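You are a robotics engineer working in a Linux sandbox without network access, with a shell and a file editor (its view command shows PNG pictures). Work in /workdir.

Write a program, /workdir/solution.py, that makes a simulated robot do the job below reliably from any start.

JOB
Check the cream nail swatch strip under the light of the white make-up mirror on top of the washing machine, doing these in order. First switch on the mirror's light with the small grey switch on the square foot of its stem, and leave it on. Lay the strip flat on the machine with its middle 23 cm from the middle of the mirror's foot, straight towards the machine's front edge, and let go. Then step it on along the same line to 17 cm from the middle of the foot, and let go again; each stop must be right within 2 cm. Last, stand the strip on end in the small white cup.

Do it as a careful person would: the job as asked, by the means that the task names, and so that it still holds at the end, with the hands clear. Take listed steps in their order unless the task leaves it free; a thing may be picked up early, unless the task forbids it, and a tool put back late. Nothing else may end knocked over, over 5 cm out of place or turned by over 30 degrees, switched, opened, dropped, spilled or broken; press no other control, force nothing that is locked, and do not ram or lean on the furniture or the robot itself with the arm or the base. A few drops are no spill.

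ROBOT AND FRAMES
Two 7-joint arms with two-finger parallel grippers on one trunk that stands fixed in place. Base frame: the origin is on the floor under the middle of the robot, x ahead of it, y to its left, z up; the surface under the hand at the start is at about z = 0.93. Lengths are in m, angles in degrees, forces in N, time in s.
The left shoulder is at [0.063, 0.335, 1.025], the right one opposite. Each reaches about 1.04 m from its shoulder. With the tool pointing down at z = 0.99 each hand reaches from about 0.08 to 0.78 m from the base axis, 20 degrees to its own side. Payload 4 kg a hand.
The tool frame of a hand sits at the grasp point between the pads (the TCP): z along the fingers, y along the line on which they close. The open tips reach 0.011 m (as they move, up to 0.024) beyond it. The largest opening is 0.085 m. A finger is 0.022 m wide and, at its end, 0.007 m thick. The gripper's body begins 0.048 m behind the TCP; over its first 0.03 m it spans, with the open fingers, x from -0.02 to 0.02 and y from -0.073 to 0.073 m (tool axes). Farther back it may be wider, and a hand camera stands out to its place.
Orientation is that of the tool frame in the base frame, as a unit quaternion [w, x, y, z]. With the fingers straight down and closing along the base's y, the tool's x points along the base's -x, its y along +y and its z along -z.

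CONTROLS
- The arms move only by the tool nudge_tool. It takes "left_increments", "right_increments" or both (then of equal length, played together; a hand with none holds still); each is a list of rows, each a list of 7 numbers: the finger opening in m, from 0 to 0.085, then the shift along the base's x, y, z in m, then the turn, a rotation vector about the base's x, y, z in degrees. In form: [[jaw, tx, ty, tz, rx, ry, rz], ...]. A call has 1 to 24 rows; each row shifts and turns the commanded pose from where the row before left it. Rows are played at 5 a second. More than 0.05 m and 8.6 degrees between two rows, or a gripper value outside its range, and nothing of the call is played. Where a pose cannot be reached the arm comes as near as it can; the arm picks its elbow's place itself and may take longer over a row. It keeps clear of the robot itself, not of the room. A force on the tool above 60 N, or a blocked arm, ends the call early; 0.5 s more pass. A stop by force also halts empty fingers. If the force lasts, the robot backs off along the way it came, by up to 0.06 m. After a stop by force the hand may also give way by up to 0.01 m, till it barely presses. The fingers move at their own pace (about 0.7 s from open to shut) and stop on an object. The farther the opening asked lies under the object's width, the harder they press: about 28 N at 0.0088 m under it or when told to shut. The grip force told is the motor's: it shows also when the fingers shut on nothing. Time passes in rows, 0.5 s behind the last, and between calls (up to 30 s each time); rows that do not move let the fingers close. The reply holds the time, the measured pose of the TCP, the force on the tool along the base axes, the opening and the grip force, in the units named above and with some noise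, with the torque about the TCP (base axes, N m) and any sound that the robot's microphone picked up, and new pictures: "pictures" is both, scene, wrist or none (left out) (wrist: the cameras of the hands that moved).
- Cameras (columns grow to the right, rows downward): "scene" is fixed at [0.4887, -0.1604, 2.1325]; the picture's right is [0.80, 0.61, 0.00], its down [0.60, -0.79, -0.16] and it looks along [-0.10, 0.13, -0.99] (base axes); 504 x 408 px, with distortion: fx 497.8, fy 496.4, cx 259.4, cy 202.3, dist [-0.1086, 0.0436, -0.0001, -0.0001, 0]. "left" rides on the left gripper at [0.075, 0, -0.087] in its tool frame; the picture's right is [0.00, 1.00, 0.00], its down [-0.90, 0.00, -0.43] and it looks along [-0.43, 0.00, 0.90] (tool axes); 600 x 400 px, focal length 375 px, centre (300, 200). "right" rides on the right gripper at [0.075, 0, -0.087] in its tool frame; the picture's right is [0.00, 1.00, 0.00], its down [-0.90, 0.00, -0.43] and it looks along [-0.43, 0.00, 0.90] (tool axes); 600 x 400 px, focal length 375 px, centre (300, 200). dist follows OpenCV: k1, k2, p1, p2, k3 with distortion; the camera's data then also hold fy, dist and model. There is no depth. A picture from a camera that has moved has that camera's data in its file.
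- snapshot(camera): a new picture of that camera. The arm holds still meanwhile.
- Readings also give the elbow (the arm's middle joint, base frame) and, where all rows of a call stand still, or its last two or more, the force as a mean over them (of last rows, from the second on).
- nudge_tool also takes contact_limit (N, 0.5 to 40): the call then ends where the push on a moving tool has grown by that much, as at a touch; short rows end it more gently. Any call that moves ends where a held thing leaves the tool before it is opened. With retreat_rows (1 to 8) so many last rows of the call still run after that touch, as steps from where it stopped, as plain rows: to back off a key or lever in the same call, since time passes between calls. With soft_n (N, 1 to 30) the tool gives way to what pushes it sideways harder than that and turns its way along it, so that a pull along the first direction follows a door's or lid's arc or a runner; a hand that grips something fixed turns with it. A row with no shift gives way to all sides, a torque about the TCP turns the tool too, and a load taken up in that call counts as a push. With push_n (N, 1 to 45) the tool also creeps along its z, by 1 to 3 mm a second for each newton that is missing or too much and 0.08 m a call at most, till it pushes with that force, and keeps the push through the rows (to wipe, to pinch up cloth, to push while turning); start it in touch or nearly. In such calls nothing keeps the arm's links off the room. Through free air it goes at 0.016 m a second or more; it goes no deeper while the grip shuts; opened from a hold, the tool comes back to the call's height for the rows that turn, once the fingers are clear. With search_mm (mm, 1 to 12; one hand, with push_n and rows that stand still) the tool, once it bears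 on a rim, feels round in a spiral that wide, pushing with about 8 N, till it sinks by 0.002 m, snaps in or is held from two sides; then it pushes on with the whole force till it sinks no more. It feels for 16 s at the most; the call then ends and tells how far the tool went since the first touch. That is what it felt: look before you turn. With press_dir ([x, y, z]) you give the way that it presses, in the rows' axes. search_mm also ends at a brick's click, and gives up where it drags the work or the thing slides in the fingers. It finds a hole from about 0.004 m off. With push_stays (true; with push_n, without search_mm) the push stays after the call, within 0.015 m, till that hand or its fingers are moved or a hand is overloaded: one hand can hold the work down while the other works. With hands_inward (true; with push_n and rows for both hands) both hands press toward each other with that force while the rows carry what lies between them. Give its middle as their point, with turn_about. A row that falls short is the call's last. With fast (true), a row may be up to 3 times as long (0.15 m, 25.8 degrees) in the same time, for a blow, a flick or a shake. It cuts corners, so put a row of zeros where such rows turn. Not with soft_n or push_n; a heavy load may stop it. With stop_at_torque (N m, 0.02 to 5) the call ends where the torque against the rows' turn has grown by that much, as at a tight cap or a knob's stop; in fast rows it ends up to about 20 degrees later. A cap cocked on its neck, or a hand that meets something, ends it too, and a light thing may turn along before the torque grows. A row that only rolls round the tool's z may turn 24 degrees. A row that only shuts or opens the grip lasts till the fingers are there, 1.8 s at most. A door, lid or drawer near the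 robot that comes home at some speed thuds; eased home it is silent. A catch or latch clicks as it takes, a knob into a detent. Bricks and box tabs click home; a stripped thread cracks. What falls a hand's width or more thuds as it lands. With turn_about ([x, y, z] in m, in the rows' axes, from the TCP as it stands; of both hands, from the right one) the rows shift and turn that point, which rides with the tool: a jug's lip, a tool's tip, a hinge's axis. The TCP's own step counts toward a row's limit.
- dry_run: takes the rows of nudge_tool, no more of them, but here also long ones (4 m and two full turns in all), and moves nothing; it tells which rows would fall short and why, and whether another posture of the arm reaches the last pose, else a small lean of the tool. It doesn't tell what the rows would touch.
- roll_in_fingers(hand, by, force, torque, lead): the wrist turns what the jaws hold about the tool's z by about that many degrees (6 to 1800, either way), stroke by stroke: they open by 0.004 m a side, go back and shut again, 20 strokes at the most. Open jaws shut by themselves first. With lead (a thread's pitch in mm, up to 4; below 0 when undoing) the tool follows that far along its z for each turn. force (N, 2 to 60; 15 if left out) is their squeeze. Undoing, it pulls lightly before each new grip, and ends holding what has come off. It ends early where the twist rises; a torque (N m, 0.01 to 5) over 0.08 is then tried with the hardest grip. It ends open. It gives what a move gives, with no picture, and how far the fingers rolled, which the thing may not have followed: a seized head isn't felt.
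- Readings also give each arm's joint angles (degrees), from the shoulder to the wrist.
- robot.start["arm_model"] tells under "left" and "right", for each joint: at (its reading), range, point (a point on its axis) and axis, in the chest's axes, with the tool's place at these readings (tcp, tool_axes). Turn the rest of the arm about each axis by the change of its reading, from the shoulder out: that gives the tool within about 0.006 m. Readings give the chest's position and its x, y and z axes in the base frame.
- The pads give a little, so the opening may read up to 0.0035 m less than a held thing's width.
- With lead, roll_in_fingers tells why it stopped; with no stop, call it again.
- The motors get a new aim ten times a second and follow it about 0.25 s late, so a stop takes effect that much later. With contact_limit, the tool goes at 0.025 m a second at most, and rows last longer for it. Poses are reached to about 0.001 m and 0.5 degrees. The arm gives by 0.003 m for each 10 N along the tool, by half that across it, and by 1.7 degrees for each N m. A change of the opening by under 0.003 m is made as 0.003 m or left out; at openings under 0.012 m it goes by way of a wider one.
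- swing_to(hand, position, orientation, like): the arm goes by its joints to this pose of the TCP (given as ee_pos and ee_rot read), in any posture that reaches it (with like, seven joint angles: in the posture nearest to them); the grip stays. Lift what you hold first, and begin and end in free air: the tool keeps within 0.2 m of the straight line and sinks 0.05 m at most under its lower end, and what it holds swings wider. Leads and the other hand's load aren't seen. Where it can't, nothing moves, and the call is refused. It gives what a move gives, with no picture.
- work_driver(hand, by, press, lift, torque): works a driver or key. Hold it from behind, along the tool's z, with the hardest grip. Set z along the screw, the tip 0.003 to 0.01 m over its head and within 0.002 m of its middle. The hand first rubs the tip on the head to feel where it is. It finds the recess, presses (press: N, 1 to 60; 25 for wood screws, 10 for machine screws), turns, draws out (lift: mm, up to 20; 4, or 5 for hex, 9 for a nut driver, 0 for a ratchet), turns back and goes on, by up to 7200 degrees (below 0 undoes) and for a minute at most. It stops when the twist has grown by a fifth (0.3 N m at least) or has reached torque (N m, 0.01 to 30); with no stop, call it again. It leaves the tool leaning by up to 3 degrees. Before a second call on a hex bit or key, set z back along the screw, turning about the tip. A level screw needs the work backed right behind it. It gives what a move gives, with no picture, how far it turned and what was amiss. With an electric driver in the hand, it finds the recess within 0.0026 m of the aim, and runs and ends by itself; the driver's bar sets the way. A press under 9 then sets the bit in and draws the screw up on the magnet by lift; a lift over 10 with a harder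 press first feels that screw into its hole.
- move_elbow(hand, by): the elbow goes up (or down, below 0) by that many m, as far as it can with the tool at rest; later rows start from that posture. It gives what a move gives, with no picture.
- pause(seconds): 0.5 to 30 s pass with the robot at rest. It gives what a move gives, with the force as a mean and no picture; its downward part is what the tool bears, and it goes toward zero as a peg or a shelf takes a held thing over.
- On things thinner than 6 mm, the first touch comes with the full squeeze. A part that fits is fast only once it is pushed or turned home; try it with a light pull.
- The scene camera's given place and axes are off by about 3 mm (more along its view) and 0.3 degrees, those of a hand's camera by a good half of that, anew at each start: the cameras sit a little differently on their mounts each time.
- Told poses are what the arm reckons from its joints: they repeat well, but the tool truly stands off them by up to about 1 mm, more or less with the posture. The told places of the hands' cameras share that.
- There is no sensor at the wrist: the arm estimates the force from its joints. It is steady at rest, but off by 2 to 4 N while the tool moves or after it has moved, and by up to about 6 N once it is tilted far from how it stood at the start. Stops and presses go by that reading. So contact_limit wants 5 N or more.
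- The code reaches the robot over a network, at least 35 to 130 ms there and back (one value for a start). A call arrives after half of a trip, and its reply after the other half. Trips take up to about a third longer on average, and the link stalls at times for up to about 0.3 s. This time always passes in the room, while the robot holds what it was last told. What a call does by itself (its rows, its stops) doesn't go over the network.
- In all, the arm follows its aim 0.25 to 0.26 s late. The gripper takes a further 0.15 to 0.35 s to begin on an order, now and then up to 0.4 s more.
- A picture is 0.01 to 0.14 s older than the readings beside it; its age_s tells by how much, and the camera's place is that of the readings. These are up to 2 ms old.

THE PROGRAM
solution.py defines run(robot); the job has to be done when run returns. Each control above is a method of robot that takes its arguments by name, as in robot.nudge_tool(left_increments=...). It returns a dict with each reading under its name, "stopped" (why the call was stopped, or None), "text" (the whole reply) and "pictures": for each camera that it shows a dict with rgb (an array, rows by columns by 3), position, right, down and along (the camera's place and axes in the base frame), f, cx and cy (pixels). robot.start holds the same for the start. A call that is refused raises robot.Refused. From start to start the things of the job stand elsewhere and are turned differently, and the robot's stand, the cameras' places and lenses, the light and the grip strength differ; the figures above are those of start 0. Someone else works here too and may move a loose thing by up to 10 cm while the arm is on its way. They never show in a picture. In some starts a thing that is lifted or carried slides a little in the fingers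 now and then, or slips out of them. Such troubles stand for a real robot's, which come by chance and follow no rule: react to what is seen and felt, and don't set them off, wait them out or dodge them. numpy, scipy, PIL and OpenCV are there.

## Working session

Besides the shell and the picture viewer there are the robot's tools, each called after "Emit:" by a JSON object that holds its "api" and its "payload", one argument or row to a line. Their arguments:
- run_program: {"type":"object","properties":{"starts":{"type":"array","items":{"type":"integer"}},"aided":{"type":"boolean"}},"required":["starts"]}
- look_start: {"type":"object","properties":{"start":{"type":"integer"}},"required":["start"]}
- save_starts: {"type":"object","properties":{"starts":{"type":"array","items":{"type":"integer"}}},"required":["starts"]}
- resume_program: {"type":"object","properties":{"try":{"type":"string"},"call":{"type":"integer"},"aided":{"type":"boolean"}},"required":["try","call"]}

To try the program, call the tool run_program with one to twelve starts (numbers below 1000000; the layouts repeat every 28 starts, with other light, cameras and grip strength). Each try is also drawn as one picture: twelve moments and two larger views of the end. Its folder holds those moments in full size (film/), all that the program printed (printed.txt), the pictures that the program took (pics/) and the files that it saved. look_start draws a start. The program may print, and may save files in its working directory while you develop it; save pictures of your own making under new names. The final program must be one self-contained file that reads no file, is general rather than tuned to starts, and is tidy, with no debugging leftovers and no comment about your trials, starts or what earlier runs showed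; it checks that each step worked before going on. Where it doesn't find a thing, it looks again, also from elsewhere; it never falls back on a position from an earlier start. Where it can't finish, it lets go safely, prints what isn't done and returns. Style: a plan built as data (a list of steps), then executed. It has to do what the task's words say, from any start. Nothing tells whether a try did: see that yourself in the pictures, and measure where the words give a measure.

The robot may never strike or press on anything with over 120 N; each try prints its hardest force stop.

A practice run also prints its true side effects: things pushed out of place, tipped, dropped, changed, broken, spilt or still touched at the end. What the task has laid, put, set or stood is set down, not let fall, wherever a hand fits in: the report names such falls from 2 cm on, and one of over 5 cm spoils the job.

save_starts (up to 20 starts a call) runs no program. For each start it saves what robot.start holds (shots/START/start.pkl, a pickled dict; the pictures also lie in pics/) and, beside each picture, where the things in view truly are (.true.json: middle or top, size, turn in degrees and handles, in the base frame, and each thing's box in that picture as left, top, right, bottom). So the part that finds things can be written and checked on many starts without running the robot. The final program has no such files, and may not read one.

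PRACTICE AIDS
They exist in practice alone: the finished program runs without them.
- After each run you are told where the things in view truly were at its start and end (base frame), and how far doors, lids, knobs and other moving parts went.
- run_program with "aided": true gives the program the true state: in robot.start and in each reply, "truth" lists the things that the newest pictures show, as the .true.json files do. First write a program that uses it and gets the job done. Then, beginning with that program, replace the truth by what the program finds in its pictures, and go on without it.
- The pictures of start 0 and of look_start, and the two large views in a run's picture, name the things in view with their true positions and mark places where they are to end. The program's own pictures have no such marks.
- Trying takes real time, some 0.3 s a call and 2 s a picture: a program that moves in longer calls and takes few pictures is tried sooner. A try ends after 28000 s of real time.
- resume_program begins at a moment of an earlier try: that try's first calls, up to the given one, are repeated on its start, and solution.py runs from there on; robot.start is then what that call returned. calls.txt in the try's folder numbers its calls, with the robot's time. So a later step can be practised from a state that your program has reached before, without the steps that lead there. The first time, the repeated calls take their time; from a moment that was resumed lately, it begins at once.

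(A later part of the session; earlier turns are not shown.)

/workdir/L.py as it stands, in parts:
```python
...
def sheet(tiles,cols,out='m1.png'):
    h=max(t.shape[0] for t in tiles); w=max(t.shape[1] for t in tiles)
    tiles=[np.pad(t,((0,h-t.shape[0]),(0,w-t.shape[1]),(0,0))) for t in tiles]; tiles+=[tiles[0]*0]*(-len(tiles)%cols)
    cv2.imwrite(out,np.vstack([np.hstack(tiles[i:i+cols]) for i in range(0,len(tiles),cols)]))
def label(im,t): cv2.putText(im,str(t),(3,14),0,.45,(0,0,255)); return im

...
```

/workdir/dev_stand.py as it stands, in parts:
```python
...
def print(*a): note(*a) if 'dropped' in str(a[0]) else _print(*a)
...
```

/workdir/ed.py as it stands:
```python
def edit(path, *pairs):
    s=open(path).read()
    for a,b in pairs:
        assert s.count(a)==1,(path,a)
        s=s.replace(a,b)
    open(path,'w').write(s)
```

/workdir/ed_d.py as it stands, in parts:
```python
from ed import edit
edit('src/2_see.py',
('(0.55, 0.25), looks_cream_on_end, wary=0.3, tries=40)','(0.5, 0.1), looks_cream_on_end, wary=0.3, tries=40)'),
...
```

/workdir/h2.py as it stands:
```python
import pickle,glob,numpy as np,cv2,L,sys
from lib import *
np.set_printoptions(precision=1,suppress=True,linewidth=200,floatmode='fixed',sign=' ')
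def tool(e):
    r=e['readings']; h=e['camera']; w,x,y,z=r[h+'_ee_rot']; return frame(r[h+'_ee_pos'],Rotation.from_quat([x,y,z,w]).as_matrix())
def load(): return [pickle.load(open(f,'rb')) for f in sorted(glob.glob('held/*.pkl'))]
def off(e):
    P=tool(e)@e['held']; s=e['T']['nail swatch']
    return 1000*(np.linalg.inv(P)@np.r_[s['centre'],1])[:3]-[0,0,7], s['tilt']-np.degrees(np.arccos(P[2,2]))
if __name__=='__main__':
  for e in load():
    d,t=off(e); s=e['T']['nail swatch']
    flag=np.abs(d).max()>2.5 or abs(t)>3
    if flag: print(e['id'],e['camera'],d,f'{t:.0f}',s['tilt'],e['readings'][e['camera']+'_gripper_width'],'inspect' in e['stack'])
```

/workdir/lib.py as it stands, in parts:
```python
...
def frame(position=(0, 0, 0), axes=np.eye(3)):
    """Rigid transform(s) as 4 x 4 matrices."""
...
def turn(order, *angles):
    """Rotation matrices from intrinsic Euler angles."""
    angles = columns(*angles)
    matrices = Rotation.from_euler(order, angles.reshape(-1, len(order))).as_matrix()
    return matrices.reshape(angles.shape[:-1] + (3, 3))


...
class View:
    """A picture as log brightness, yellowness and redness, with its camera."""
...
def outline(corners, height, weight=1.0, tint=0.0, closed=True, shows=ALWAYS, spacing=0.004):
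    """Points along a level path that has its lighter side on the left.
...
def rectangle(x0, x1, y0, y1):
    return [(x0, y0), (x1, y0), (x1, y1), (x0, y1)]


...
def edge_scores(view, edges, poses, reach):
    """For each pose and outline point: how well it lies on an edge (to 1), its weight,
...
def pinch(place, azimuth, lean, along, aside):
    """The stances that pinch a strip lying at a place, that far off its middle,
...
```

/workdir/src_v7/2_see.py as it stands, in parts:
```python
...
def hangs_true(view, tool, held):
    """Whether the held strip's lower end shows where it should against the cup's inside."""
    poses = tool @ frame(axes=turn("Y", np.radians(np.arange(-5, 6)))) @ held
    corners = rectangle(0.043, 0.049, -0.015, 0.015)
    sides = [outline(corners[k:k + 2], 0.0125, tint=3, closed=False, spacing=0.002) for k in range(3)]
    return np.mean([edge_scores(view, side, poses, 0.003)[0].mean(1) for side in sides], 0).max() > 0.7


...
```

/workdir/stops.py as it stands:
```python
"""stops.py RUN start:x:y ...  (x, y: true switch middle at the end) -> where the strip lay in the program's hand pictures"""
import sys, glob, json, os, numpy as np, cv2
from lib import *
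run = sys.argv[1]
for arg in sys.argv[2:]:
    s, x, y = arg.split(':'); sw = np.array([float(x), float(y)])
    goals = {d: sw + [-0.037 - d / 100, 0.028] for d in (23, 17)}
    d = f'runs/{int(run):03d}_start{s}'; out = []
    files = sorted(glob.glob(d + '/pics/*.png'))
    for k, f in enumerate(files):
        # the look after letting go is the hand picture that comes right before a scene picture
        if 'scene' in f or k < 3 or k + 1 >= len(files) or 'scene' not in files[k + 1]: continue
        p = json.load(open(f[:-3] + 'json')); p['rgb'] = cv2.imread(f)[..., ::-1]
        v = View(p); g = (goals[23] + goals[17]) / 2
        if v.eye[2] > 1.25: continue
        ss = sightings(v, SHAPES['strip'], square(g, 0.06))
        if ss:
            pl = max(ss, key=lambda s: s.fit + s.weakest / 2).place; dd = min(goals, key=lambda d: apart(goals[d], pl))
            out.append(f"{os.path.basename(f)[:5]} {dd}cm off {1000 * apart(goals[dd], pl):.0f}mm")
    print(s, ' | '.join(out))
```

View /workdir/m1.png

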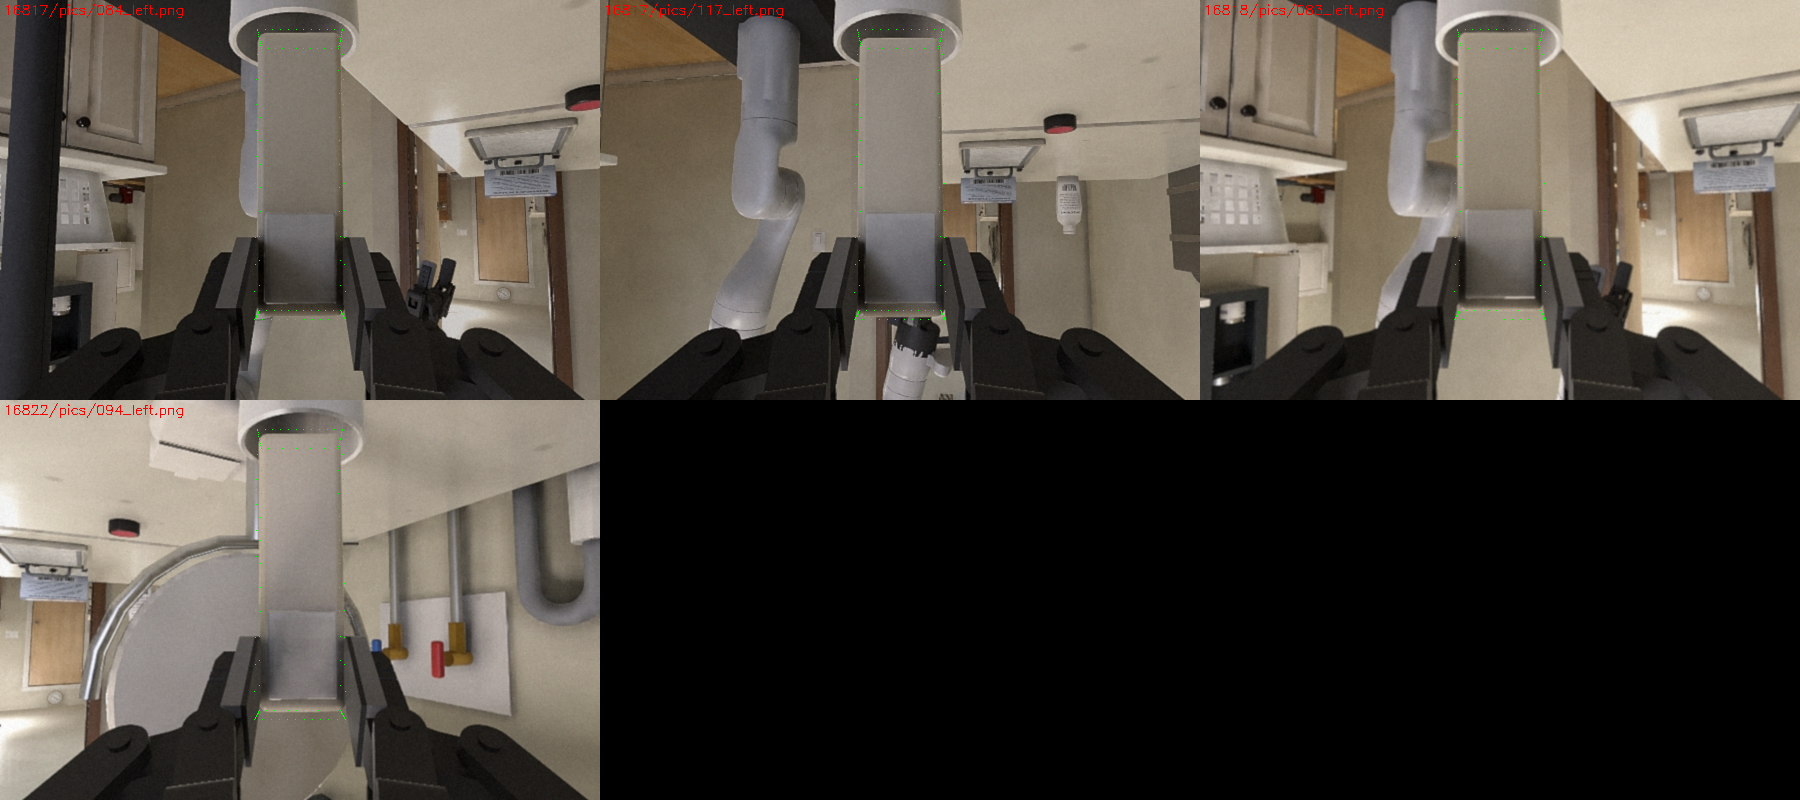

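```bash
cd /workdir; export OMP_NUM_THREADS=1; cat > h14.py <<'E'
"""collect (picture, tool, held, swung) for the swing check"""
from h2 import *
import json
C=np.array([[0,1,0],[-.9,0,-.43],[-.43,0,.9]]); C/=np.linalg.norm(C,axis=1,keepdims=True)
D=[]
for e in load():
    if e['id'].startswith('038') and 'inspect' not in e['stack']:
        D.append((e['id'],e['picture'],tool(e),e['held'],abs(off(e)[1])))
for run in (39,40,41):
  for f in sorted(glob.glob(f'runs/{run:03d}_*/log.pkl')):
    for e in pickle.load(open(f,'rb')):
        if e['held'] is None or e['camera']=='scene' or e['stack'][-3]!='stand_in_cup': continue
        d,t=off(e); D.append((f"{run}/{f.split('start')[1].split('/')[0]}:{e['n']}",e['picture'],tool(e),e['held'],7 if d[0]>8 else abs(t)))
for run in sys.argv[1:]:
  for d in sorted(glob.glob(f'runs/{int(run):03d}_*')):
    fs=sorted(glob.glob(d+'/pics/*.png')); ns=[int(f.split('/')[-1][:3]) for f in fs]
    for k in range(3,len(fs)):
        if ns[k]!=ns[k-1]+1 or 'scene' in fs[k] or 'scene' in fs[k-1]: continue
        p=json.load(open(fs[k][:-3]+'json')); p['rgb']=cv2.imread(fs[k])[...,::-1]; v=View(p)
        R=Rotation.from_matrix(v.axes.T@C).as_matrix(); t=frame(v.eye-R@[.075,0,-.087],R)
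        lean=np.degrees(np.arccos(-R[2,2])); pl=min((30,40,48),key=lambda a:abs(90-a-lean))
        held=pinch(np.zeros(3),np.zeros(1),np.radians([pl]),np.array([-.039]),0.)[1][0]
        p['rgb']=cv2.imencode('.png',p['rgb'])[1]; D.append((fs[k][5:],p,t,held,0))
pickle.dump(D,open('swing.pkl','wb')); print(len(D))
E
python h14.py 42 43; cat > h15.py <<'E'
from h2 import *
D=pickle.load(open('swing.pkl','rb')); V=[View(L.pic(dict(picture=d[1]))) for d in D]; sw=np.array([d[4] for d in D])
true=sw<3; bad=sw>10; print(true.sum(),bad.sum())
res=[]
for x0 in (.043,.045,.046):
 for x1 in (.049,.05):
  for h in (.0125,.014):
   for reach in (.002,.0025,.003):
    for tint in (0,3,6):
     c=rectangle(x0,x1,-.015,.015); sides=[outline(c[k:k+2],h,tint=tint,closed=False,spacing=.002) for k in range(3)]
     S=np.array([[edge_scores(v,s,d[2]@frame(axes=turn("Y",np.radians(np.arange(-5,6))))@d[3],reach)[0].mean(1) for s in sides] for v,d in zip(V,D)])
     for name,f in (('mean',S.mean(1)),('cube',(S**3).mean(1)),('pow5',(S**5).mean(1))):
        s=f.max(1); res.append((s[true].min()-s[bad].max(),name,x0,x1,h,reach,tint,np.sort(s[true])[:4]*10,np.sort(s[bad])[-4:]*10))
res.sort(key=lambda r:-r[0])
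for n in ('mean','cube','pow5'):
  for r in [r for r in res if r[1]==n][:7]: print(f'{r[0]:.2f}',*r[1:])
E
python h15.py
```

```text
82
46 27
0.28 mean 0.045 0.05 0.014 0.002 6 [ 8.0  8.5  8.6  8.6] [ 2.6  2.6  4.8  5.3]
0.28 mean 0.046 0.05 0.014 0.002 6 [ 8.5  8.5  8.6  8.6] [ 2.8  3.1  5.0  5.7]
0.27 mean 0.046 0.05 0.0125 0.002 6 [ 8.3  8.5  8.5  8.6] [ 3.4  4.5  5.2  5.7]
0.23 mean 0.046 0.049 0.0125 0.002 6 [ 8.1  8.4  8.5  8.6] [ 3.4  4.5  4.7  5.8]
0.21 mean 0.046 0.05 0.0125 0.0025 6 [ 8.4  8.6  8.8  8.9] [ 2.7  3.9  5.1  6.3]
0.21 mean 0.043 0.049 0.014 0.002 6 [ 7.9  8.0  8.3  8.6] [ 2.6  3.6  4.3  5.8]
0.20 mean 0.045 0.05 0.0125 0.002 6 [ 7.9  8.5  8.5  8.6] [ 3.2  3.5  4.5  5.9]
0.33 cube 0.046 0.05 0.0125 0.003 6 [ 6.3  6.6  6.7  6.8] [ 2.1  2.3  2.8  3.0]
0.32 cube 0.046 0.05 0.014 0.003 6 [ 6.0  6.5  6.7  6.9] [ 1.6  2.2  2.7  2.8]
0.32 cube 0.045 0.049 0.014 0.0025 6 [ 6.4  6.5  6.7  6.9] [ 2.1  2.3  3.2  3.2]
0.30 cube 0.045 0.049 0.0125 0.0025 6 [ 6.2  6.3  6.7  6.8] [ 2.3  2.3  3.1  3.2]
0.30 cube 0.046 0.049 0.0125 0.003 6 [ 6.0  6.2  6.7  6.9] [ 2.3  2.4  2.8  3.0]
0.29 cube 0.046 0.049 0.014 0.003 6 [ 6.3  6.5  6.8  6.8] [ 2.1  2.3  2.8  3.3]
0.29 cube 0.046 0.05 0.0125 0.0025 6 [ 6.2  6.4  6.8  7.1] [ 2.2  2.4  2.5  3.3]
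0.25 pow5 0.046 0.05 0.014 0.003 3 [ 4.3  4.5  4.5  4.6] [ 1.7  1.7  1.8  1.8]
0.24 pow5 0.045 0.049 0.014 0.0025 6 [ 4.9  5.0  5.2  5.5] [ 1.5  1.7  1.8  2.5]
0.24 pow5 0.046 0.05 0.0125 0.003 6 [ 4.8  5.1  5.2  5.3] [ 1.5  1.7  1.9  2.4]
0.24 pow5 0.046 0.049 0.014 0.003 6 [ 4.8  5.0  5.3  5.4] [ 1.6  1.8  1.8  2.4]
0.24 pow5 0.045 0.05 0.014 0.0025 3 [ 4.2  4.2  4.5  4.7] [ 1.5  1.6  1.7  1.8]
0.24 pow5 0.046 0.049 0.014 0.0025 6 [ 4.8  4.9  5.2  5.2] [ 1.7  1.7  1.9  2.4]
0.23 pow5 0.045 0.05 0.014 0.003 3 [ 4.1  4.3  4.5  4.5] [ 1.6  1.7  1.7  1.8]
```

```bash
cd /workdir; export OMP_NUM_THREADS=1; python - <<'E'
from ed import edit
edit('src/2_see.py',('''    corners = rectangle(0.043, 0.049, -0.015, 0.015)
    sides = [outline(corners[k:k + 2], 0.0125, tint=3, closed=False, spacing=0.002) for k in range(3)]
    return np.mean([edge_scores(view, side, poses, 0.003)[0].mean(1) for side in sides], 0).max() > 0.7
''','''    corners = rectangle(0.046, 0.05, -0.015, 0.015)
    sides = [outline(corners[k:k + 2], 0.0125, tint=6, closed=False, spacing=0.002) for k in range(3)]
    return np.mean([edge_scores(view, side, poses, 0.0025)[0].mean(1) for side in sides], 0).max() > 0.72
'''))
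E
./mk.sh final; cp solution.py final_v8.py; rm -rf src_v8; cp -r src src_v8; md5sum solution.py; awk 'length>106' solution.py | wc -l
sed -i 's/rectangle(0.043, 0.049/rectangle(0.046, 0.05/; s/tint=3/tint=6/; s/poses, 0.003)/poses, 0.0025)/; s/<.85/<.8/' h13.py h12.py
python - <<'E'
from h2 import *
D=pickle.load(open('swing.pkl','rb')); r=[(d[4],hangs_true(View(L.pic(dict(picture=d[1]))),d[2],d[3])) for d in D]
print('true passed',sum(b for a,b in r if a<3),'of',sum(a<3 for a,b in r),'| swung passed',sum(b for a,b in r if a>10),'of',sum(a>10 for a,b in r))
E
```

```text
1344 lib.py
e4e288dc3a1d8cc1b033dba370865e6c  solution.py
0
true passed 46 of 46 | swung passed 0 of 27
```

Emit:
{"api": "run_program", "payload": {
  "starts": [16819,16820,16821,16823,16824,16825,16826,16827,19605,19617]
}}

```text
start 16819: the program ran to its end; ended at 161 s after 75 calls; force stops 0; side effects: none; picture: runs/044_start16819/film.png
truly, at the start (base frame, m): mirror light switch middle [0.818, -0.123, 0.958], turned to -0.0 degrees (shut 0.0, open 24.0); nail swatch middle [0.44, -0.041, 0.937], turned 90.0 degrees; washer top top [0.625, -0.075, 0.93], turned -90.0 degrees; rinsing cup middle [0.498, 0.135, 0.968], turned 165.0 degrees; washer soap drawer middle [0.377, 0.141, 0.85], slid to 0.0 (shut 0.0, open 0.2); washer program dial middle [0.286, -0.07, 0.856], turned to -0.0 degrees (shut 0.0, open 315.0); gel polish pot middle [0.57, -0.265, 0.939], turned 0.0 degrees; washer power button middle [0.294, -0.255, 0.84], slid to -0.0 (shut 0.0, open 0.002); washer start button middle [0.294, -0.36, 0.84], slid to -0.0 (shut 0.0, open 0.002)
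truly, at the end (base frame, m): mirror light switch middle [0.818, -0.121, 0.958], turned to 24.0 degrees (shut 0.0, open 24.0); nail swatch middle [0.497, 0.134, 0.989], turned -170.0 degrees; washer top top [0.625, -0.075, 0.93], turned -90.0 degrees; rinsing cup middle [0.498, 0.135, 0.968], turned 166.0 degrees; lint screen middle [0.45, -0.59, 0.954], turned 0.0 degrees; dryer water tank middle [0.368, -0.532, 0.848], slid to 0.0 (shut 0.0, open 0.2); water heater dial middle [0.435, 0.698, 0.96], turned to 90.0 degrees (shut 0.0, open 180.0); gel polish pot middle [0.57, -0.265, 0.939], turned 0.0 degrees; washer soap drawer middle [0.377, 0.141, 0.85], slid to 0.0 (shut 0.0, open 0.2); dryer program dial middle [0.286, -0.745, 0.856], turned to -0.0 degrees (shut 0.0, open 315.0)
truly, parts that move: mirror light switch turns from 0 (shut) to 24 (open) degrees: -0 at the start, -0 to 24 on the way, 24 at the end; washer soap drawer slides from 0 (shut) to 200 (open) mm: 0 at the start, 0 to 0 on the way, 0 at the end; washer program dial turns from 0 (shut) to 315 (open) degrees: -0 at the start, -0 to -0 on the way, -0 at the end; washer power button slides from 0 (shut) to 2 (open) mm: -0 at the start, -0 to -0 on the way, -0 at the end; washer start button slides from 0 (shut) to 2 (open) mm: -0 at the start, -0 to -0 on the way, -0 at the end; water heater dial turns from 0 (shut) to 180 (open) degrees: 90 at the start, 90 to 90 on the way, 90 at the end; dryer water tank slides from 0 (shut) to 200 (open) mm: 0 at the start, 0 to 0 on the way, 0 at the end; dryer program dial turns from 0 (shut) to 315 (open) degrees: -0 at the start, -0 to -0 on the way, -0 at the end
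Done: switch on the mirror's light
Done: lay the strip 23 cm from the mirror's foot
Done: step the strip on to 17 cm from the mirror's foot
Done: stand the strip on end in the cup

start 16820: the program ran to its end; ended at 192 s after 90 calls; force stops 0; side effects: none; picture: runs/044_start16820/film.png
truly, at the start (base frame, m): mirror light switch middle [0.665, -0.197, 0.958], turned to -0.0 degrees (shut 0.0, open 24.0); nail swatch middle [0.558, -0.021, 0.937], turned 90.0 degrees; washer top top [0.675, -0.025, 0.93], turned -90.0 degrees; rinsing cup middle [0.486, 0.107, 0.968], turned 48.0 degrees; make-up mirror head middle [0.628, -0.138, 1.13], turned to 0.0 degrees (shut 0.0, open 60.0); washer program dial middle [0.336, -0.02, 0.856], turned to -0.0 degrees (shut 0.0, open 315.0); washer power button middle [0.344, -0.205, 0.84], slid to -0.0 (shut 0.0, open 0.002); make-up mirror lid middle [0.598, -0.2, 0.956], turned to -0.0 degrees (shut 0.0, open 92.0); washer soap drawer middle [0.427, 0.191, 0.85], slid to 0.0 (shut 0.0, open 0.2); washer start button middle [0.344, -0.31, 0.84], slid to -0.0 (shut 0.0, open 0.002); make-up mirror middle [0.628, -0.164, 1.03], turned 0.0 degrees; gel polish pot middle [0.667, -0.31, 0.939], turned 0.0 degrees
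truly, at the end (base frame, m): mirror light switch middle [0.665, -0.195, 0.958], turned to 24.0 degrees (shut 0.0, open 24.0); nail swatch middle [0.49, 0.094, 0.989], turned 10.0 degrees; washer top top [0.675, -0.025, 0.93], turned -90.0 degrees; rinsing cup middle [0.486, 0.107, 0.968], turned 48.0 degrees; lint screen middle [0.5, -0.54, 0.954], turned 0.0 degrees; dryer water tank middle [0.418, -0.482, 0.848], slid to 0.0 (shut 0.0, open 0.2); washer soap drawer middle [0.427, 0.191, 0.85], slid to 0.0 (shut 0.0, open 0.2); make-up mirror lid middle [0.598, -0.2, 0.956], turned to -0.0 degrees (shut 0.0, open 92.0); dryer program dial middle [0.336, -0.695, 0.856], turned to -0.0 degrees (shut 0.0, open 315.0); make-up mirror head middle [0.628, -0.138, 1.13], turned to 0.0 degrees (shut 0.0, open 60.0); gel polish pot middle [0.667, -0.31, 0.939], turned 0.0 degrees; make-up mirror middle [0.628, -0.164, 1.03], turned 0.0 degrees
truly, parts that move: mirror light switch turns from 0 (shut) to 24 (open) degrees: -0 at the start, -0 to 24 on the way, 24 at the end; make-up mirror head turns from 0 (shut) to 60 (open) degrees: 0 at the start, 0 to 0 on the way, 0 at the end; washer program dial turns from 0 (shut) to 315 (open) degrees: -0 at the start, -0 to -0 on the way, -0 at the end; washer power button slides from 0 (shut) to 2 (open) mm: -0 at the start, -0 to -0 on the way, -0 at the end; make-up mirror lid turns from 0 (shut) to 92 (open) degrees: -0 at the start, -0 to -0 on the way, -0 at the end; washer soap drawer slides from 0 (shut) to 200 (open) mm: 0 at the start, 0 to 0 on the way, 0 at the end; washer start button slides from 0 (shut) to 2 (open) mm: -0 at the start, -0 to -0 on the way, -0 at the end; dryer water tank slides from 0 (shut)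 to 200 (open) mm: 0 at the start, 0 to 0 on the way, 0 at the end
Done: switch on the mirror's light
Done: lay the strip 23 cm from the mirror's foot
Done: step the strip on to 17 cm from the mirror's foot
Setback while trying to stand the strip on end in the cup: stopped in row 11 (left hand): the held thing left the tool; the commanded pose is now the measured one
Done: stand the strip on end in the cup

start 16821: the program ran to its end; ended at 263 s after 112 calls; force stops 0; side effects: none; picture: runs/044_start16821/film.png
truly, at the start (base frame, m): mirror light switch middle [0.695, 0.08, 0.958], turned to -0.0 degrees (shut 0.0, open 24.0); nail swatch middle [0.464, 0.032, 0.937], turned 90.0 degrees; washer top top [0.625, 0.025, 0.93], turned -90.0 degrees; rinsing cup middle [0.331, 0.151, 0.968], turned 91.0 degrees; gel polish pot middle [0.519, -0.26, 0.939], turned 0.0 degrees; make-up mirror head middle [0.658, 0.139, 1.13], turned to 0.0 degrees (shut 0.0, open 60.0); washer power button middle [0.294, -0.155, 0.84], slid to -0.0 (shut 0.0, open 0.002); washer program dial middle [0.286, 0.03, 0.856], turned to -0.0 degrees (shut 0.0, open 315.0); washer soap drawer middle [0.377, 0.241, 0.85], slid to 0.0 (shut 0.0, open 0.2); make-up mirror lid middle [0.628, 0.077, 0.956], turned to -0.0 degrees (shut 0.0, open 92.0); washer start button middle [0.294, -0.26, 0.84], slid to -0.0 (shut 0.0, open 0.002); make-up mirror middle [0.658, 0.113, 1.03], turned 0.0 degrees
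truly, at the end (base frame, m): mirror light switch middle [0.695, 0.082, 0.958], turned to 23.9 degrees (shut 0.0, open 24.0); nail swatch middle [0.327, 0.16, 0.989], turned 30.0 degrees; washer top top [0.625, 0.025, 0.93], turned -90.0 degrees; rinsing cup middle [0.331, 0.151, 0.968], turned 92.0 degrees; lint screen middle [0.45, -0.49, 0.954], turned 0.0 degrees; dryer water tank middle [0.368, -0.432, 0.848], slid to 0.0 (shut 0.0, open 0.2); gel polish pot middle [0.519, -0.26, 0.939], turned 0.0 degrees; lint ball middle [0.42, -0.65, 0.935], turned 150.0 degrees; washer soap drawer middle [0.377, 0.241, 0.85], slid to 0.0 (shut 0.0, open 0.2); dryer program dial middle [0.286, -0.645, 0.856], turned to -0.0 degrees (shut 0.0, open 315.0); make-up mirror head middle [0.658, 0.139, 1.13], turned to 0.0 degrees (shut 0.0, open 60.0)
truly, parts that move: mirror light switch turns from 0 (shut) to 24 (open) degrees: -0 at the start, -0 to 24 on the way, 23.9 at the end; make-up mirror head turns from 0 (shut) to 60 (open) degrees: 0 at the start, 0 to 0 on the way, 0 at the end; washer power button slides from 0 (shut) to 2 (open) mm: -0 at the start, -0 to -0 on the way, -0 at the end; washer program dial turns from 0 (shut) to 315 (open) degrees: -0 at the start, -0 to -0 on the way, -0 at the end; washer soap drawer slides from 0 (shut) to 200 (open) mm: 0 at the start, 0 to 0 on the way, 0 at the end; make-up mirror lid turns from 0 (shut) to 92 (open) degrees: -0 at the start, -0 to -0 on the way, -0 at the end; washer start button slides from 0 (shut) to 2 (open) mm: -0 at the start, -0 to -0 on the way, -0 at the end; dryer water tank slides from 0 (shut) to 200 (open) mm: 0 at the start, 0 to 0 on the way, 0 at the end
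Done: switch on the mirror's light
Done: lay the strip 23 cm from the mirror's foot
Done: step the strip on to 17 cm from the mirror's foot
Setback while trying to stand the strip on end in the cup: stopped in row 4 (right hand): the held thing left the tool; the commanded pose is now the measured one
Done: stand the strip on end in the cup

start 16823: the program ran to its end; ended at 182 s after 86 calls; force stops 0; side effects: none; picture: runs/044_start16823/film.png
truly, at the start (base frame, m): mirror light switch middle [0.877, -0.17, 0.958], turned to -0.0 degrees (shut 0.0, open 24.0); nail swatch middle [0.55, -0.135, 0.937], turned 90.0 degrees; washer top top [0.725, -0.025, 0.93], turned -90.0 degrees; rinsing cup middle [0.456, 0.1, 0.968], turned 75.0 degrees; washer program dial middle [0.386, -0.02, 0.856], turned to -0.0 degrees (shut 0.0, open 315.0); washer power button middle [0.394, -0.205, 0.84], slid to -0.0 (shut 0.0, open 0.002); washer soap drawer middle [0.477, 0.191, 0.85], slid to 0.0 (shut 0.0, open 0.2); washer start button middle [0.394, -0.31, 0.84], slid to -0.0 (shut 0.0, open 0.002)
truly, at the end (base frame, m): mirror light switch middle [0.877, -0.168, 0.958], turned to 24.0 degrees (shut 0.0, open 24.0); nail swatch middle [0.459, 0.1, 0.989], turned 170.0 degrees; washer top top [0.725, -0.025, 0.93], turned -90.0 degrees; rinsing cup middle [0.456, 0.1, 0.968], turned 75.0 degrees; lint screen middle [0.55, -0.54, 0.954], turned 0.0 degrees; washer start button middle [0.394, -0.31, 0.84], slid to -0.0 (shut 0.0, open 0.002); dryer water tank middle [0.468, -0.482, 0.848], slid to 0.0 (shut 0.0, open 0.2); washer power button middle [0.394, -0.205, 0.84], slid to -0.0 (shut 0.0, open 0.002); washer soap drawer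 middle [0.477, 0.191, 0.85], slid to 0.0 (shut 0.0, open 0.2); dryer program dial middle [0.386, -0.695, 0.856], turned to -0.0 degrees (shut 0.0, open 315.0); water heater dial middle [0.535, 0.748, 0.96], turned to 90.0 degrees (shut 0.0, open 180.0)
truly, parts that move: mirror light switch turns from 0 (shut) to 24 (open) degrees: -0 at the start, -0 to 24 on the way, 24 at the end; washer program dial turns from 0 (shut) to 315 (open) degrees: -0 at the start, -0 to -0 on the way, -0 at the end; washer power button slides from 0 (shut) to 2 (open) mm: -0 at the start, -0 to -0 on the way, -0 at the end; washer soap drawer slides from 0 (shut) to 200 (open) mm: 0 at the start, 0 to 0 on the way, 0 at the end; washer start button slides from 0 (shut) to 2 (open) mm: -0 at the start, -0 to -0 on the way, -0 at the end; water heater dial turns from 0 (shut) to 180 (open) degrees: 90 at the start, 90 to 90 on the way, 90 at the end; dryer water tank slides from 0 (shut) to 200 (open) mm: 0 at the start, 0 to 0 on the way, 0 at the end; make-up mirror head turns from 0 (shut) to 60 (open) degrees: 0 at the start, 0 to 0 on the way, 0 at the end
Done: switch on the mirror's light
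Done: lay the strip 23 cm from the mirror's foot
Done: step the strip on to 17 cm from the mirror's foot
Done: stand the strip on end in the cup

start 16824: the program ran to its end; ended at 183 s after 90 calls; force stops 0; side effects: none; picture: runs/044_start16824/film.png
truly, at the start (base frame, m): mirror light switch middle [0.717, 0.082, 0.958], turned to -0.0 degrees (shut 0.0, open 24.0); nail swatch middle [0.402, -0.006, 0.937], turned 90.0 degrees; washer top top [0.625, -0.075, 0.93], turned -90.0 degrees; rinsing cup middle [0.367, 0.225, 0.968], turned -45.0 degrees; washer program dial middle [0.286, -0.07, 0.856], turned to -0.0 degrees (shut 0.0, open 315.0); washer soap drawer middle [0.377, 0.141, 0.85], slid to 0.0 (shut 0.0, open 0.2); make-up mirror head middle [0.68, 0.141, 1.13], turned to 0.0 degrees (shut 0.0, open 60.0); gel polish pot middle [0.57, -0.305, 0.939], turned 0.0 degrees; make-up mirror lid middle [0.65, 0.079, 0.956], turned to -0.0 degrees (shut 0.0, open 92.0); washer power button middle [0.294, -0.255, 0.84], slid to -0.0 (shut 0.0, open 0.002); make-up mirror middle [0.68, 0.115, 1.03], turned 0.0 degrees
truly, at the end (base frame, m): mirror light switch middle [0.717, 0.083, 0.958], turned to 24.0 degrees (shut 0.0, open 24.0); nail swatch middle [0.363, 0.228, 0.989], turned 10.0 degrees; washer top top [0.625, -0.075, 0.93], turned -90.0 degrees; rinsing cup middle [0.367, 0.225, 0.968], turned -45.0 degrees; lint screen middle [0.45, -0.59, 0.954], turned 0.0 degrees; dryer water tank middle [0.368, -0.532, 0.848], slid to 0.0 (shut 0.0, open 0.2); gel polish pot middle [0.57, -0.305, 0.939], turned 0.0 degrees; washer soap drawer middle [0.377, 0.141, 0.85], slid to 0.0 (shut 0.0, open 0.2); dryer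 program dial middle [0.286, -0.745, 0.856], turned to -0.0 degrees (shut 0.0, open 315.0); make-up mirror head middle [0.68, 0.14, 1.13], turned to 0.0 degrees (shut 0.0, open 60.0)
truly, parts that move: mirror light switch turns from 0 (shut) to 24 (open) degrees: -0 at the start, -0 to 24 on the way, 24 at the end; washer program dial turns from 0 (shut) to 315 (open) degrees: -0 at the start, -0 to -0 on the way, -0 at the end; washer soap drawer slides from 0 (shut) to 200 (open) mm: 0 at the start, 0 to 0 on the way, 0 at the end; make-up mirror head turns from 0 (shut) to 60 (open) degrees: 0 at the start, 0 to 0 on the way, 0 at the end; make-up mirror lid turns from 0 (shut) to 92 (open) degrees: -0 at the start, -0 to -0 on the way, -0 at the end; washer power button slides from 0 (shut) to 2 (open) mm: -0 at the start, -0 to -0 on the way, -0 at the end; washer start button slides from 0 (shut) to 2 (open) mm: -0 at the start, -0 to -0 on the way, -0 at the end; dryer water tank slides from 0 (shut) to 200 (open) mm: 0 at the start, 0 to 0 on the way, 0 at the end
Done: switch on the mirror's light
Done: lay the strip 23 cm from the mirror's foot
Done: step the strip on to 17 cm from the mirror's foot
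Done: stand the strip on end in the cup

start 16825: the program ran to its end; ended at 164 s after 75 calls; force stops 0; side effects: none; picture: runs/044_start16825/film.png
truly, at the start (base frame, m): mirror light switch middle [0.89, -0.073, 0.958], turned to -0.0 degrees (shut 0.0, open 24.0); nail swatch middle [0.426, -0.252, 0.937], turned 90.0 degrees; washer top top [0.675, -0.075, 0.93], turned -90.0 degrees; rinsing cup middle [0.657, 0.158, 0.968], turned 42.0 degrees; washer program dial middle [0.336, -0.07, 0.856], turned to -0.0 degrees (shut 0.0, open 315.0); washer power button middle [0.344, -0.255, 0.84], slid to -0.0 (shut 0.0, open 0.002); washer soap drawer middle [0.427, 0.141, 0.85], slid to 0.0 (shut 0.0, open 0.2); washer start button middle [0.344, -0.36, 0.84], slid to -0.0 (shut 0.0, open 0.002)
truly, at the end (base frame, m): mirror light switch middle [0.89, -0.071, 0.958], turned to 24.0 degrees (shut 0.0, open 24.0); nail swatch middle [0.658, 0.159, 0.989], turned -129.0 degrees; washer top top [0.675, -0.075, 0.93], turned -90.0 degrees; rinsing cup middle [0.657, 0.158, 0.968], turned 42.0 degrees; lint screen middle [0.5, -0.59, 0.954], turned 0.0 degrees; dryer water tank middle [0.418, -0.532, 0.848], slid to 0.0 (shut 0.0, open 0.2); water heater dial middle [0.485, 0.698, 0.96], turned to 90.0 degrees (shut 0.0, open 180.0); gel polish pot middle [0.69, -0.36, 0.939], turned 0.0 degrees; washer soap drawer middle [0.427, 0.141, 0.85], slid to 0.0 (shut 0.0, open 0.2); dryer program dial middle [0.336, -0.745, 0.856], turned to -0.0 degrees (shut 0.0, open 315.0)
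truly, parts that move: mirror light switch turns from 0 (shut) to 24 (open) degrees: -0 at the start, -0 to 24 on the way, 24 at the end; washer program dial turns from 0 (shut) to 315 (open) degrees: -0 at the start, -0 to -0 on the way, -0 at the end; washer power button slides from 0 (shut) to 2 (open) mm: -0 at the start, -0 to -0 on the way, -0 at the end; washer soap drawer slides from 0 (shut) to 200 (open) mm: 0 at the start, 0 to 0 on the way, 0 at the end; washer start button slides from 0 (shut) to 2 (open) mm: -0 at the start, -0 to -0 on the way, -0 at the end; water heater dial turns from 0 (shut) to 180 (open) degrees: 90 at the start, 90 to 90 on the way, 90 at the end; dryer water tank slides from 0 (shut) to 200 (open) mm: 0 at the start, 0 to 0 on the way, 0 at the end; make-up mirror lid turns from 0 (shut) to 92 (open) degrees: -0 at the start, -0 to -0 on the way, -0 at the end
Done: switch on the mirror's light
Done: lay the strip 23 cm from the mirror's foot
Done: step the strip on to 17 cm from the mirror's foot
Done: stand the strip on end in the cup

start 16826: the program ran to its end; ended at 162 s after 76 calls; force stops 0; side effects: none; picture: runs/044_start16826/film.png
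truly, at the start (base frame, m): mirror light switch middle [0.872, 0.004, 0.958], turned to -0.0 degrees (shut 0.0, open 24.0); nail swatch middle [0.646, -0.096, 0.937], turned 90.0 degrees; washer top top [0.725, 0.025, 0.93], turned -90.0 degrees; rinsing cup middle [0.544, 0.308, 0.968], turned 143.0 degrees; washer program dial middle [0.386, 0.03, 0.856], turned to -0.0 degrees (shut 0.0, open 315.0); washer power button middle [0.394, -0.155, 0.84], slid to -0.0 (shut 0.0, open 0.002); washer soap drawer middle [0.477, 0.241, 0.85], slid to 0.0 (shut 0.0, open 0.2); washer start button middle [0.394, -0.26, 0.84], slid to -0.0 (shut 0.0, open 0.002)
truly, at the end (base frame, m): mirror light switch middle [0.872, 0.006, 0.958], turned to 24.0 degrees (shut 0.0, open 24.0); nail swatch middle [0.544, 0.304, 0.989], turned -30.0 degrees; washer top top [0.725, 0.025, 0.93], turned -90.0 degrees; rinsing cup middle [0.544, 0.308, 0.968], turned 143.0 degrees; lint screen middle [0.55, -0.49, 0.954], turned 0.0 degrees; dryer water tank middle [0.468, -0.432, 0.848], slid to 0.0 (shut 0.0, open 0.2); washer start button middle [0.394, -0.26, 0.84], slid to -0.0 (shut 0.0, open 0.002); dryer program dial middle [0.386, -0.645, 0.856], turned to -0.0 degrees (shut 0.0, open 315.0); washer soap drawer middle [0.477, 0.241, 0.85], slid to 0.0 (shut 0.0, open 0.2); washer power button middle [0.394, -0.155, 0.84], slid to -0.0 (shut 0.0, open 0.002)
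truly, parts that move: mirror light switch turns from 0 (shut) to 24 (open) degrees: -0 at the start, -0 to 24 on the way, 24 at the end; washer program dial turns from 0 (shut) to 315 (open) degrees: -0 at the start, -0 to -0 on the way, -0 at the end; washer power button slides from 0 (shut) to 2 (open) mm: -0 at the start, -0 to -0 on the way, -0 at the end; washer soap drawer slides from 0 (shut) to 200 (open) mm: 0 at the start, 0 to 0 on the way, 0 at the end; washer start button slides from 0 (shut) to 2 (open) mm: -0 at the start, -0 to -0 on the way, -0 at the end; dryer water tank slides from 0 (shut) to 200 (open) mm: 0 at the start, 0 to 0 on the way, 0 at the end; make-up mirror head turns from 0 (shut) to 60 (open) degrees: 0 at the start, 0 to 0 on the way, 0 at the end; make-up mirror lid turns from 0 (shut) to 92 (open) degrees: -0 at the start, -0 to -0 on the way, -0 at the end
Done: switch on the mirror's light
Done: lay the strip 23 cm from the mirror's foot
Done: step the strip on to 17 cm from the mirror's foot
Done: stand the strip on end in the cup

start 16827: the program ran to its end; ended at 199 s after 90 calls; force stops 0; side effects: none; picture: runs/044_start16827/film.png
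truly, at the start (base frame, m): mirror light switch middle [0.901, -0.055, 0.958], turned to -0.0 degrees (shut 0.0, open 24.0); nail swatch middle [0.523, -0.091, 0.937], turned 90.0 degrees; washer top top [0.625, -0.025, 0.93], turned -90.0 degrees; rinsing cup middle [0.481, 0.124, 0.968], turned -60.0 degrees; washer soap drawer middle [0.377, 0.191, 0.85], slid to 0.0 (shut 0.0, open 0.2); washer power button middle [0.294, -0.205, 0.84], slid to -0.0 (shut 0.0, open 0.002); washer program dial middle [0.286, -0.02, 0.856], turned to -0.0 degrees (shut 0.0, open 315.0); washer start button middle [0.294, -0.31, 0.84], slid to -0.0 (shut 0.0, open 0.002); gel polish pot middle [0.64, -0.31, 0.939], turned 0.0 degrees
truly, at the end (base frame, m): mirror light switch middle [0.901, -0.053, 0.958], turned to 24.0 degrees (shut 0.0, open 24.0); nail swatch middle [0.482, 0.124, 0.989], turned -10.0 degrees; washer top top [0.625, -0.025, 0.93], turned -90.0 degrees; rinsing cup middle [0.481, 0.124, 0.968], turned -60.0 degrees; lint screen middle [0.45, -0.54, 0.954], turned 0.0 degrees; dryer water tank middle [0.368, -0.482, 0.848], slid to 0.0 (shut 0.0, open 0.2); washer soap drawer middle [0.377, 0.191, 0.85], slid to 0.0 (shut 0.0, open 0.2); gel polish pot middle [0.64, -0.31, 0.939], turned 0.0 degrees; water heater dial middle [0.435, 0.748, 0.96], turned to 90.0 degrees (shut 0.0, open 180.0); dryer program dial middle [0.286, -0.695, 0.856], turned to -0.0 degrees (shut 0.0, open 315.0)
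truly, parts that move: mirror light switch turns from 0 (shut) to 24 (open) degrees: -0 at the start, -0 to 24 on the way, 24 at the end; washer soap drawer slides from 0 (shut) to 200 (open) mm: 0 at the start, 0 to 0 on the way, 0 at the end; washer power button slides from 0 (shut) to 2 (open) mm: -0 at the start, -0 to -0 on the way, -0 at the end; washer program dial turns from 0 (shut) to 315 (open) degrees: -0 at the start, -0 to -0 on the way, -0 at the end; washer start button slides from 0 (shut) to 2 (open) mm: -0 at the start, -0 to -0 on the way, -0 at the end; water heater dial turns from 0 (shut) to 180 (open) degrees: 90 at the start, 90 to 90 on the way, 90 at the end; dryer water tank slides from 0 (shut) to 200 (open) mm: 0 at the start, 0 to 0 on the way, 0 at the end; washer cold stop valve turns from 0 (shut) to 90 (open) degrees: 0 at the start, 0 to 0 on the way, 0 at the end
Done: switch on the mirror's light
Done: lay the strip 23 cm from the mirror's foot
Done: step the strip on to 17 cm from the mirror's foot
Setback while trying to stand the strip on end in the cup: stopped in row 4 (left hand): the held thing left the tool; the commanded pose is now the measured one
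Done: stand the strip on end in the cup

start 19605: the program ran to its end; ended at 188 s after 81 calls; force stops 0; side effects: none; picture: runs/044_start19605/film.png
truly, at the start (base frame, m): mirror light switch middle [0.708, 0.168, 0.958], turned to -0.0 degrees (shut 0.0, open 24.0); nail swatch middle [0.356, -0.311, 0.937], turned 90.0 degrees; washer top top [0.625, -0.025, 0.93], turned -90.0 degrees; rinsing cup middle [0.406, -0.065, 0.968], turned 93.0 degrees; make-up mirror head middle [0.671, 0.227, 1.13], turned to 0.0 degrees (shut 0.0, open 60.0); washer soap drawer middle [0.377, 0.191, 0.85], slid to 0.0 (shut 0.0, open 0.2); washer program dial middle [0.286, -0.02, 0.856], turned to -0.0 degrees (shut 0.0, open 315.0); make-up mirror lid middle [0.641, 0.165, 0.956], turned to -0.0 degrees (shut 0.0, open 92.0); gel polish pot middle [0.531, -0.31, 0.939], turned 0.0 degrees; washer power button middle [0.294, -0.205, 0.84], slid to -0.0 (shut 0.0, open 0.002); make-up mirror middle [0.671, 0.201, 1.03], turned 0.0 degrees; washer start button middle [0.294, -0.31, 0.84], slid to -0.0 (shut 0.0, open 0.002)
truly, at the end (base frame, m): mirror light switch middle [0.708, 0.17, 0.958], turned to 24.0 degrees (shut 0.0, open 24.0); nail swatch middle [0.404, -0.063, 0.989], turned -171.0 degrees; washer top top [0.625, -0.025, 0.93], turned -90.0 degrees; rinsing cup middle [0.406, -0.065, 0.968], turned 93.0 degrees; lint screen middle [0.45, -0.54, 0.954], turned 0.0 degrees; gel polish pot middle [0.531, -0.31, 0.939], turned 0.0 degrees; dryer water tank middle [0.368, -0.482, 0.848], slid to 0.0 (shut 0.0, open 0.2); washer soap drawer middle [0.377, 0.191, 0.85], slid to 0.0 (shut 0.0, open 0.2); make-up mirror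 head middle [0.671, 0.227, 1.13], turned to 0.0 degrees (shut 0.0, open 60.0); water heater dial middle [0.435, 0.748, 0.96], turned to 90.0 degrees (shut 0.0, open 180.0); dryer program dial middle [0.286, -0.695, 0.856], turned to -0.0 degrees (shut 0.0, open 315.0); make-up mirror lid middle [0.641, 0.165, 0.956], turned to -0.0 degrees (shut 0.0, open 92.0); make-up mirror middle [0.671, 0.201, 1.03], turned 0.0 degrees
truly, parts that move: mirror light switch turns from 0 (shut) to 24 (open) degrees: -0 at the start, -0 to 24 on the way, 24 at the end; make-up mirror head turns from 0 (shut) to 60 (open) degrees: 0 at the start, 0 to 0 on the way, 0 at the end; washer soap drawer slides from 0 (shut) to 200 (open) mm: 0 at the start, 0 to 0 on the way, 0 at the end; washer program dial turns from 0 (shut) to 315 (open) degrees: -0 at the start, -0 to -0 on the way, -0 at the end; make-up mirror lid turns from 0 (shut) to 92 (open) degrees: -0 at the start, -0 to -0 on the way, -0 at the end; washer power button slides from 0 (shut) to 2 (open) mm: -0 at the start, -0 to -0 on the way, -0 at the end; washer start button slides from 0 (shut) to 2 (open) mm: -0 at the start, -0 to -0 on the way, -0 at the end; water heater dial turns from 0 (shut) to 180 (open) degrees: 90 at the start, 90 to 90 on the way, 90 at the end
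Done: switch on the mirror's light
Done: lay the strip 23 cm from the mirror's foot
Done: step the strip on to 17 cm from the mirror's foot
Done: stand the strip on end in the cup

start 19617: the program ran to its end; ended at 185 s after 87 calls; force stops 0; side effects: none; picture: runs/044_start19617/film.png
truly, at the start (base frame, m): mirror light switch middle [0.739, -0.021, 0.958], turned to -0.0 degrees (shut 0.0, open 24.0); nail swatch middle [0.348, -0.25, 0.937], turned 90.0 degrees; washer top top [0.625, -0.025, 0.93], turned -90.0 degrees; rinsing cup middle [0.359, 0.081, 0.968], turned 112.0 degrees; gel polish pot middle [0.521, -0.31, 0.939], turned 0.0 degrees; washer soap drawer middle [0.377, 0.191, 0.85], slid to 0.0 (shut 0.0, open 0.2); washer power button middle [0.294, -0.205, 0.84], slid to -0.0 (shut 0.0, open 0.002); washer program dial middle [0.286, -0.02, 0.856], turned to -0.0 degrees (shut 0.0, open 315.0); make-up mirror head middle [0.702, 0.038, 1.13], turned to 0.0 degrees (shut 0.0, open 60.0); washer start button middle [0.294, -0.31, 0.84], slid to -0.0 (shut 0.0, open 0.002); make-up mirror lid middle [0.672, -0.024, 0.956], turned to -0.0 degrees (shut 0.0, open 92.0)
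truly, at the end (base frame, m): mirror light switch middle [0.739, -0.019, 0.958], turned to 24.0 degrees (shut 0.0, open 24.0); nail swatch middle [0.357, 0.091, 0.989], turned 10.0 degrees; washer top top [0.625, -0.025, 0.93], turned -90.0 degrees; rinsing cup middle [0.359, 0.081, 0.968], turned 112.0 degrees; lint screen middle [0.45, -0.54, 0.954], turned 0.0 degrees; gel polish pot middle [0.521, -0.31, 0.939], turned 0.0 degrees; dryer water tank middle [0.368, -0.482, 0.848], slid to 0.0 (shut 0.0, open 0.2); washer soap drawer middle [0.377, 0.191, 0.85], slid to 0.0 (shut 0.0, open 0.2); water heater dial middle [0.435, 0.748, 0.96], turned to 90.0 degrees (shut 0.0, open 180.0); dryer program dial middle [0.286, -0.695, 0.856], turned to -0.0 degrees (shut 0.0, open 315.0)
truly, parts that move: mirror light switch turns from 0 (shut) to 24 (open) degrees: -0 at the start, -0 to 24 on the way, 24 at the end; washer soap drawer slides from 0 (shut) to 200 (open) mm: 0 at the start, 0 to 0 on the way, 0 at the end; washer power button slides from 0 (shut) to 2 (open) mm: -0 at the start, -0 to -0 on the way, -0 at the end; washer program dial turns from 0 (shut) to 315 (open) degrees: -0 at the start, -0 to -0 on the way, -0 at the end; make-up mirror head turns from 0 (shut) to 60 (open) degrees: 0 at the start, 0 to 0 on the way, 0 at the end; washer start button slides from 0 (shut) to 2 (open) mm: -0 at the start, -0 to -0 on the way, -0 at the end; make-up mirror lid turns from 0 (shut) to 92 (open) degrees: -0 at the start, -0 to -0 on the way, -0 at the end; water heater dial turns from 0 (shut) to 180 (open) degrees: 90 at the start, 90 to 90 on the way, 90 at the end
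Done: switch on the mirror's light
Setback while trying to lay the strip 23 cm from the mirror's foot: stopped in row 4 (right hand): the held thing left the tool; the commanded pose is now the measured one
Done: lay the strip 23 cm from the mirror's foot
Done: step the strip on to 17 cm from the mirror's foot
Done: stand the strip on end in the cup
```

```bash
cd /workdir; export OMP_NUM_THREADS=1; python stops.py 44 16819:0.818:-0.121 16820:0.665:-0.195 16821:0.695:0.082 16823:0.877:-0.168 16824:0.717:0.083 16825:0.89:-0.071 16826:0.872:0.006 16827:0.901:-0.053 19605:0.708:0.17 19617:0.739:-0.019; python h13.py 44; python - <<'E'
import cv2,glob,L
t=[]
for d in sorted(glob.glob('runs/044_*')):
    f=sorted(glob.glob(d+'/pics/*scene.png'))[-1]; t.append(L.label(cv2.resize(cv2.imread(f)[20:330,170:480],None,fx=1.15,fy=1.15),d[14:]))
L.sheet(t,5)
E
md5sum solution.py final_v8.py; grep -n "#" solution.py | grep -i "start\b\|trial\|run \|earlier\|try " | head
```

```text
16819 042_l 23cm off 3mm | 063_l 17cm off 3mm | 072_l 17cm off 3mm
16820 043_l 23cm off 2mm | 065_l 17cm off 2mm | 074_l 17cm off 1mm | 094_l 17cm off 5mm
16821 043_l 23cm off 2mm | 069_r 17cm off 3mm
16823 055_l 23cm off 3mm | 077_l 17cm off 3mm | 085_l 17cm off 3mm
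16824 059_l 23cm off 1mm | 079_l 17cm off 1mm | 090_r 17cm off 4mm
16825 041_r 23cm off 1mm | 065_l 17cm off 1mm | 073_l 17cm off 1mm
16826 040_r 23cm off 2mm | 064_l 17cm off 2mm | 073_l 17cm off 1mm
16827 042_l 23cm off 2mm | 063_l 17cm off 2mm | 071_l 17cm off 1mm | 089_r 17cm off 9mm
19605 041_r 23cm off 3mm | 067_l 17cm off 4mm | 078_r 17cm off 7mm
19617 058_r 23cm off 4mm | 079_r 17cm off 2mm | 087_r 17cm off 2mm
044_start16819/pics/083_left.png lean 42 0.87 -2 [ 7.6  9.3  9.2]
044_start16820/pics/106_left.png lean 42 0.91 -4 [ 8.6  9.3  9.4]
044_start16821/pics/130_right.png lean 42 0.94 -5 [ 9.4  9.2  9.5]
044_start16823/pics/097_left.png lean 42 0.87 -1 [ 7.7  9.3  9.2]
044_start16824/pics/102_right.png lean 42 0.95 -2 [ 9.6  9.6  9.4]
044_start16825/pics/085_left.png lean 42 0.93 1 [ 9.0  9.4  9.6]
044_start16826/pics/084_left.png lean 42 0.96 0 [ 9.6  9.6  9.5]
044_start16827/pics/101_right.png lean 42 0.94 -1 [ 9.5  9.5  9.3]
044_start19605/pics/090_right.png lean 42 0.95 -2 [ 9.5  9.5  9.4]
044_start19617/pics/099_right.png lean 50 0.94 -5 [ 9.5  9.6  9.0]
e4e288dc3a1d8cc1b033dba370865e6c  solution.py
e4e288dc3a1d8cc1b033dba370865e6c  final_v8.py
```

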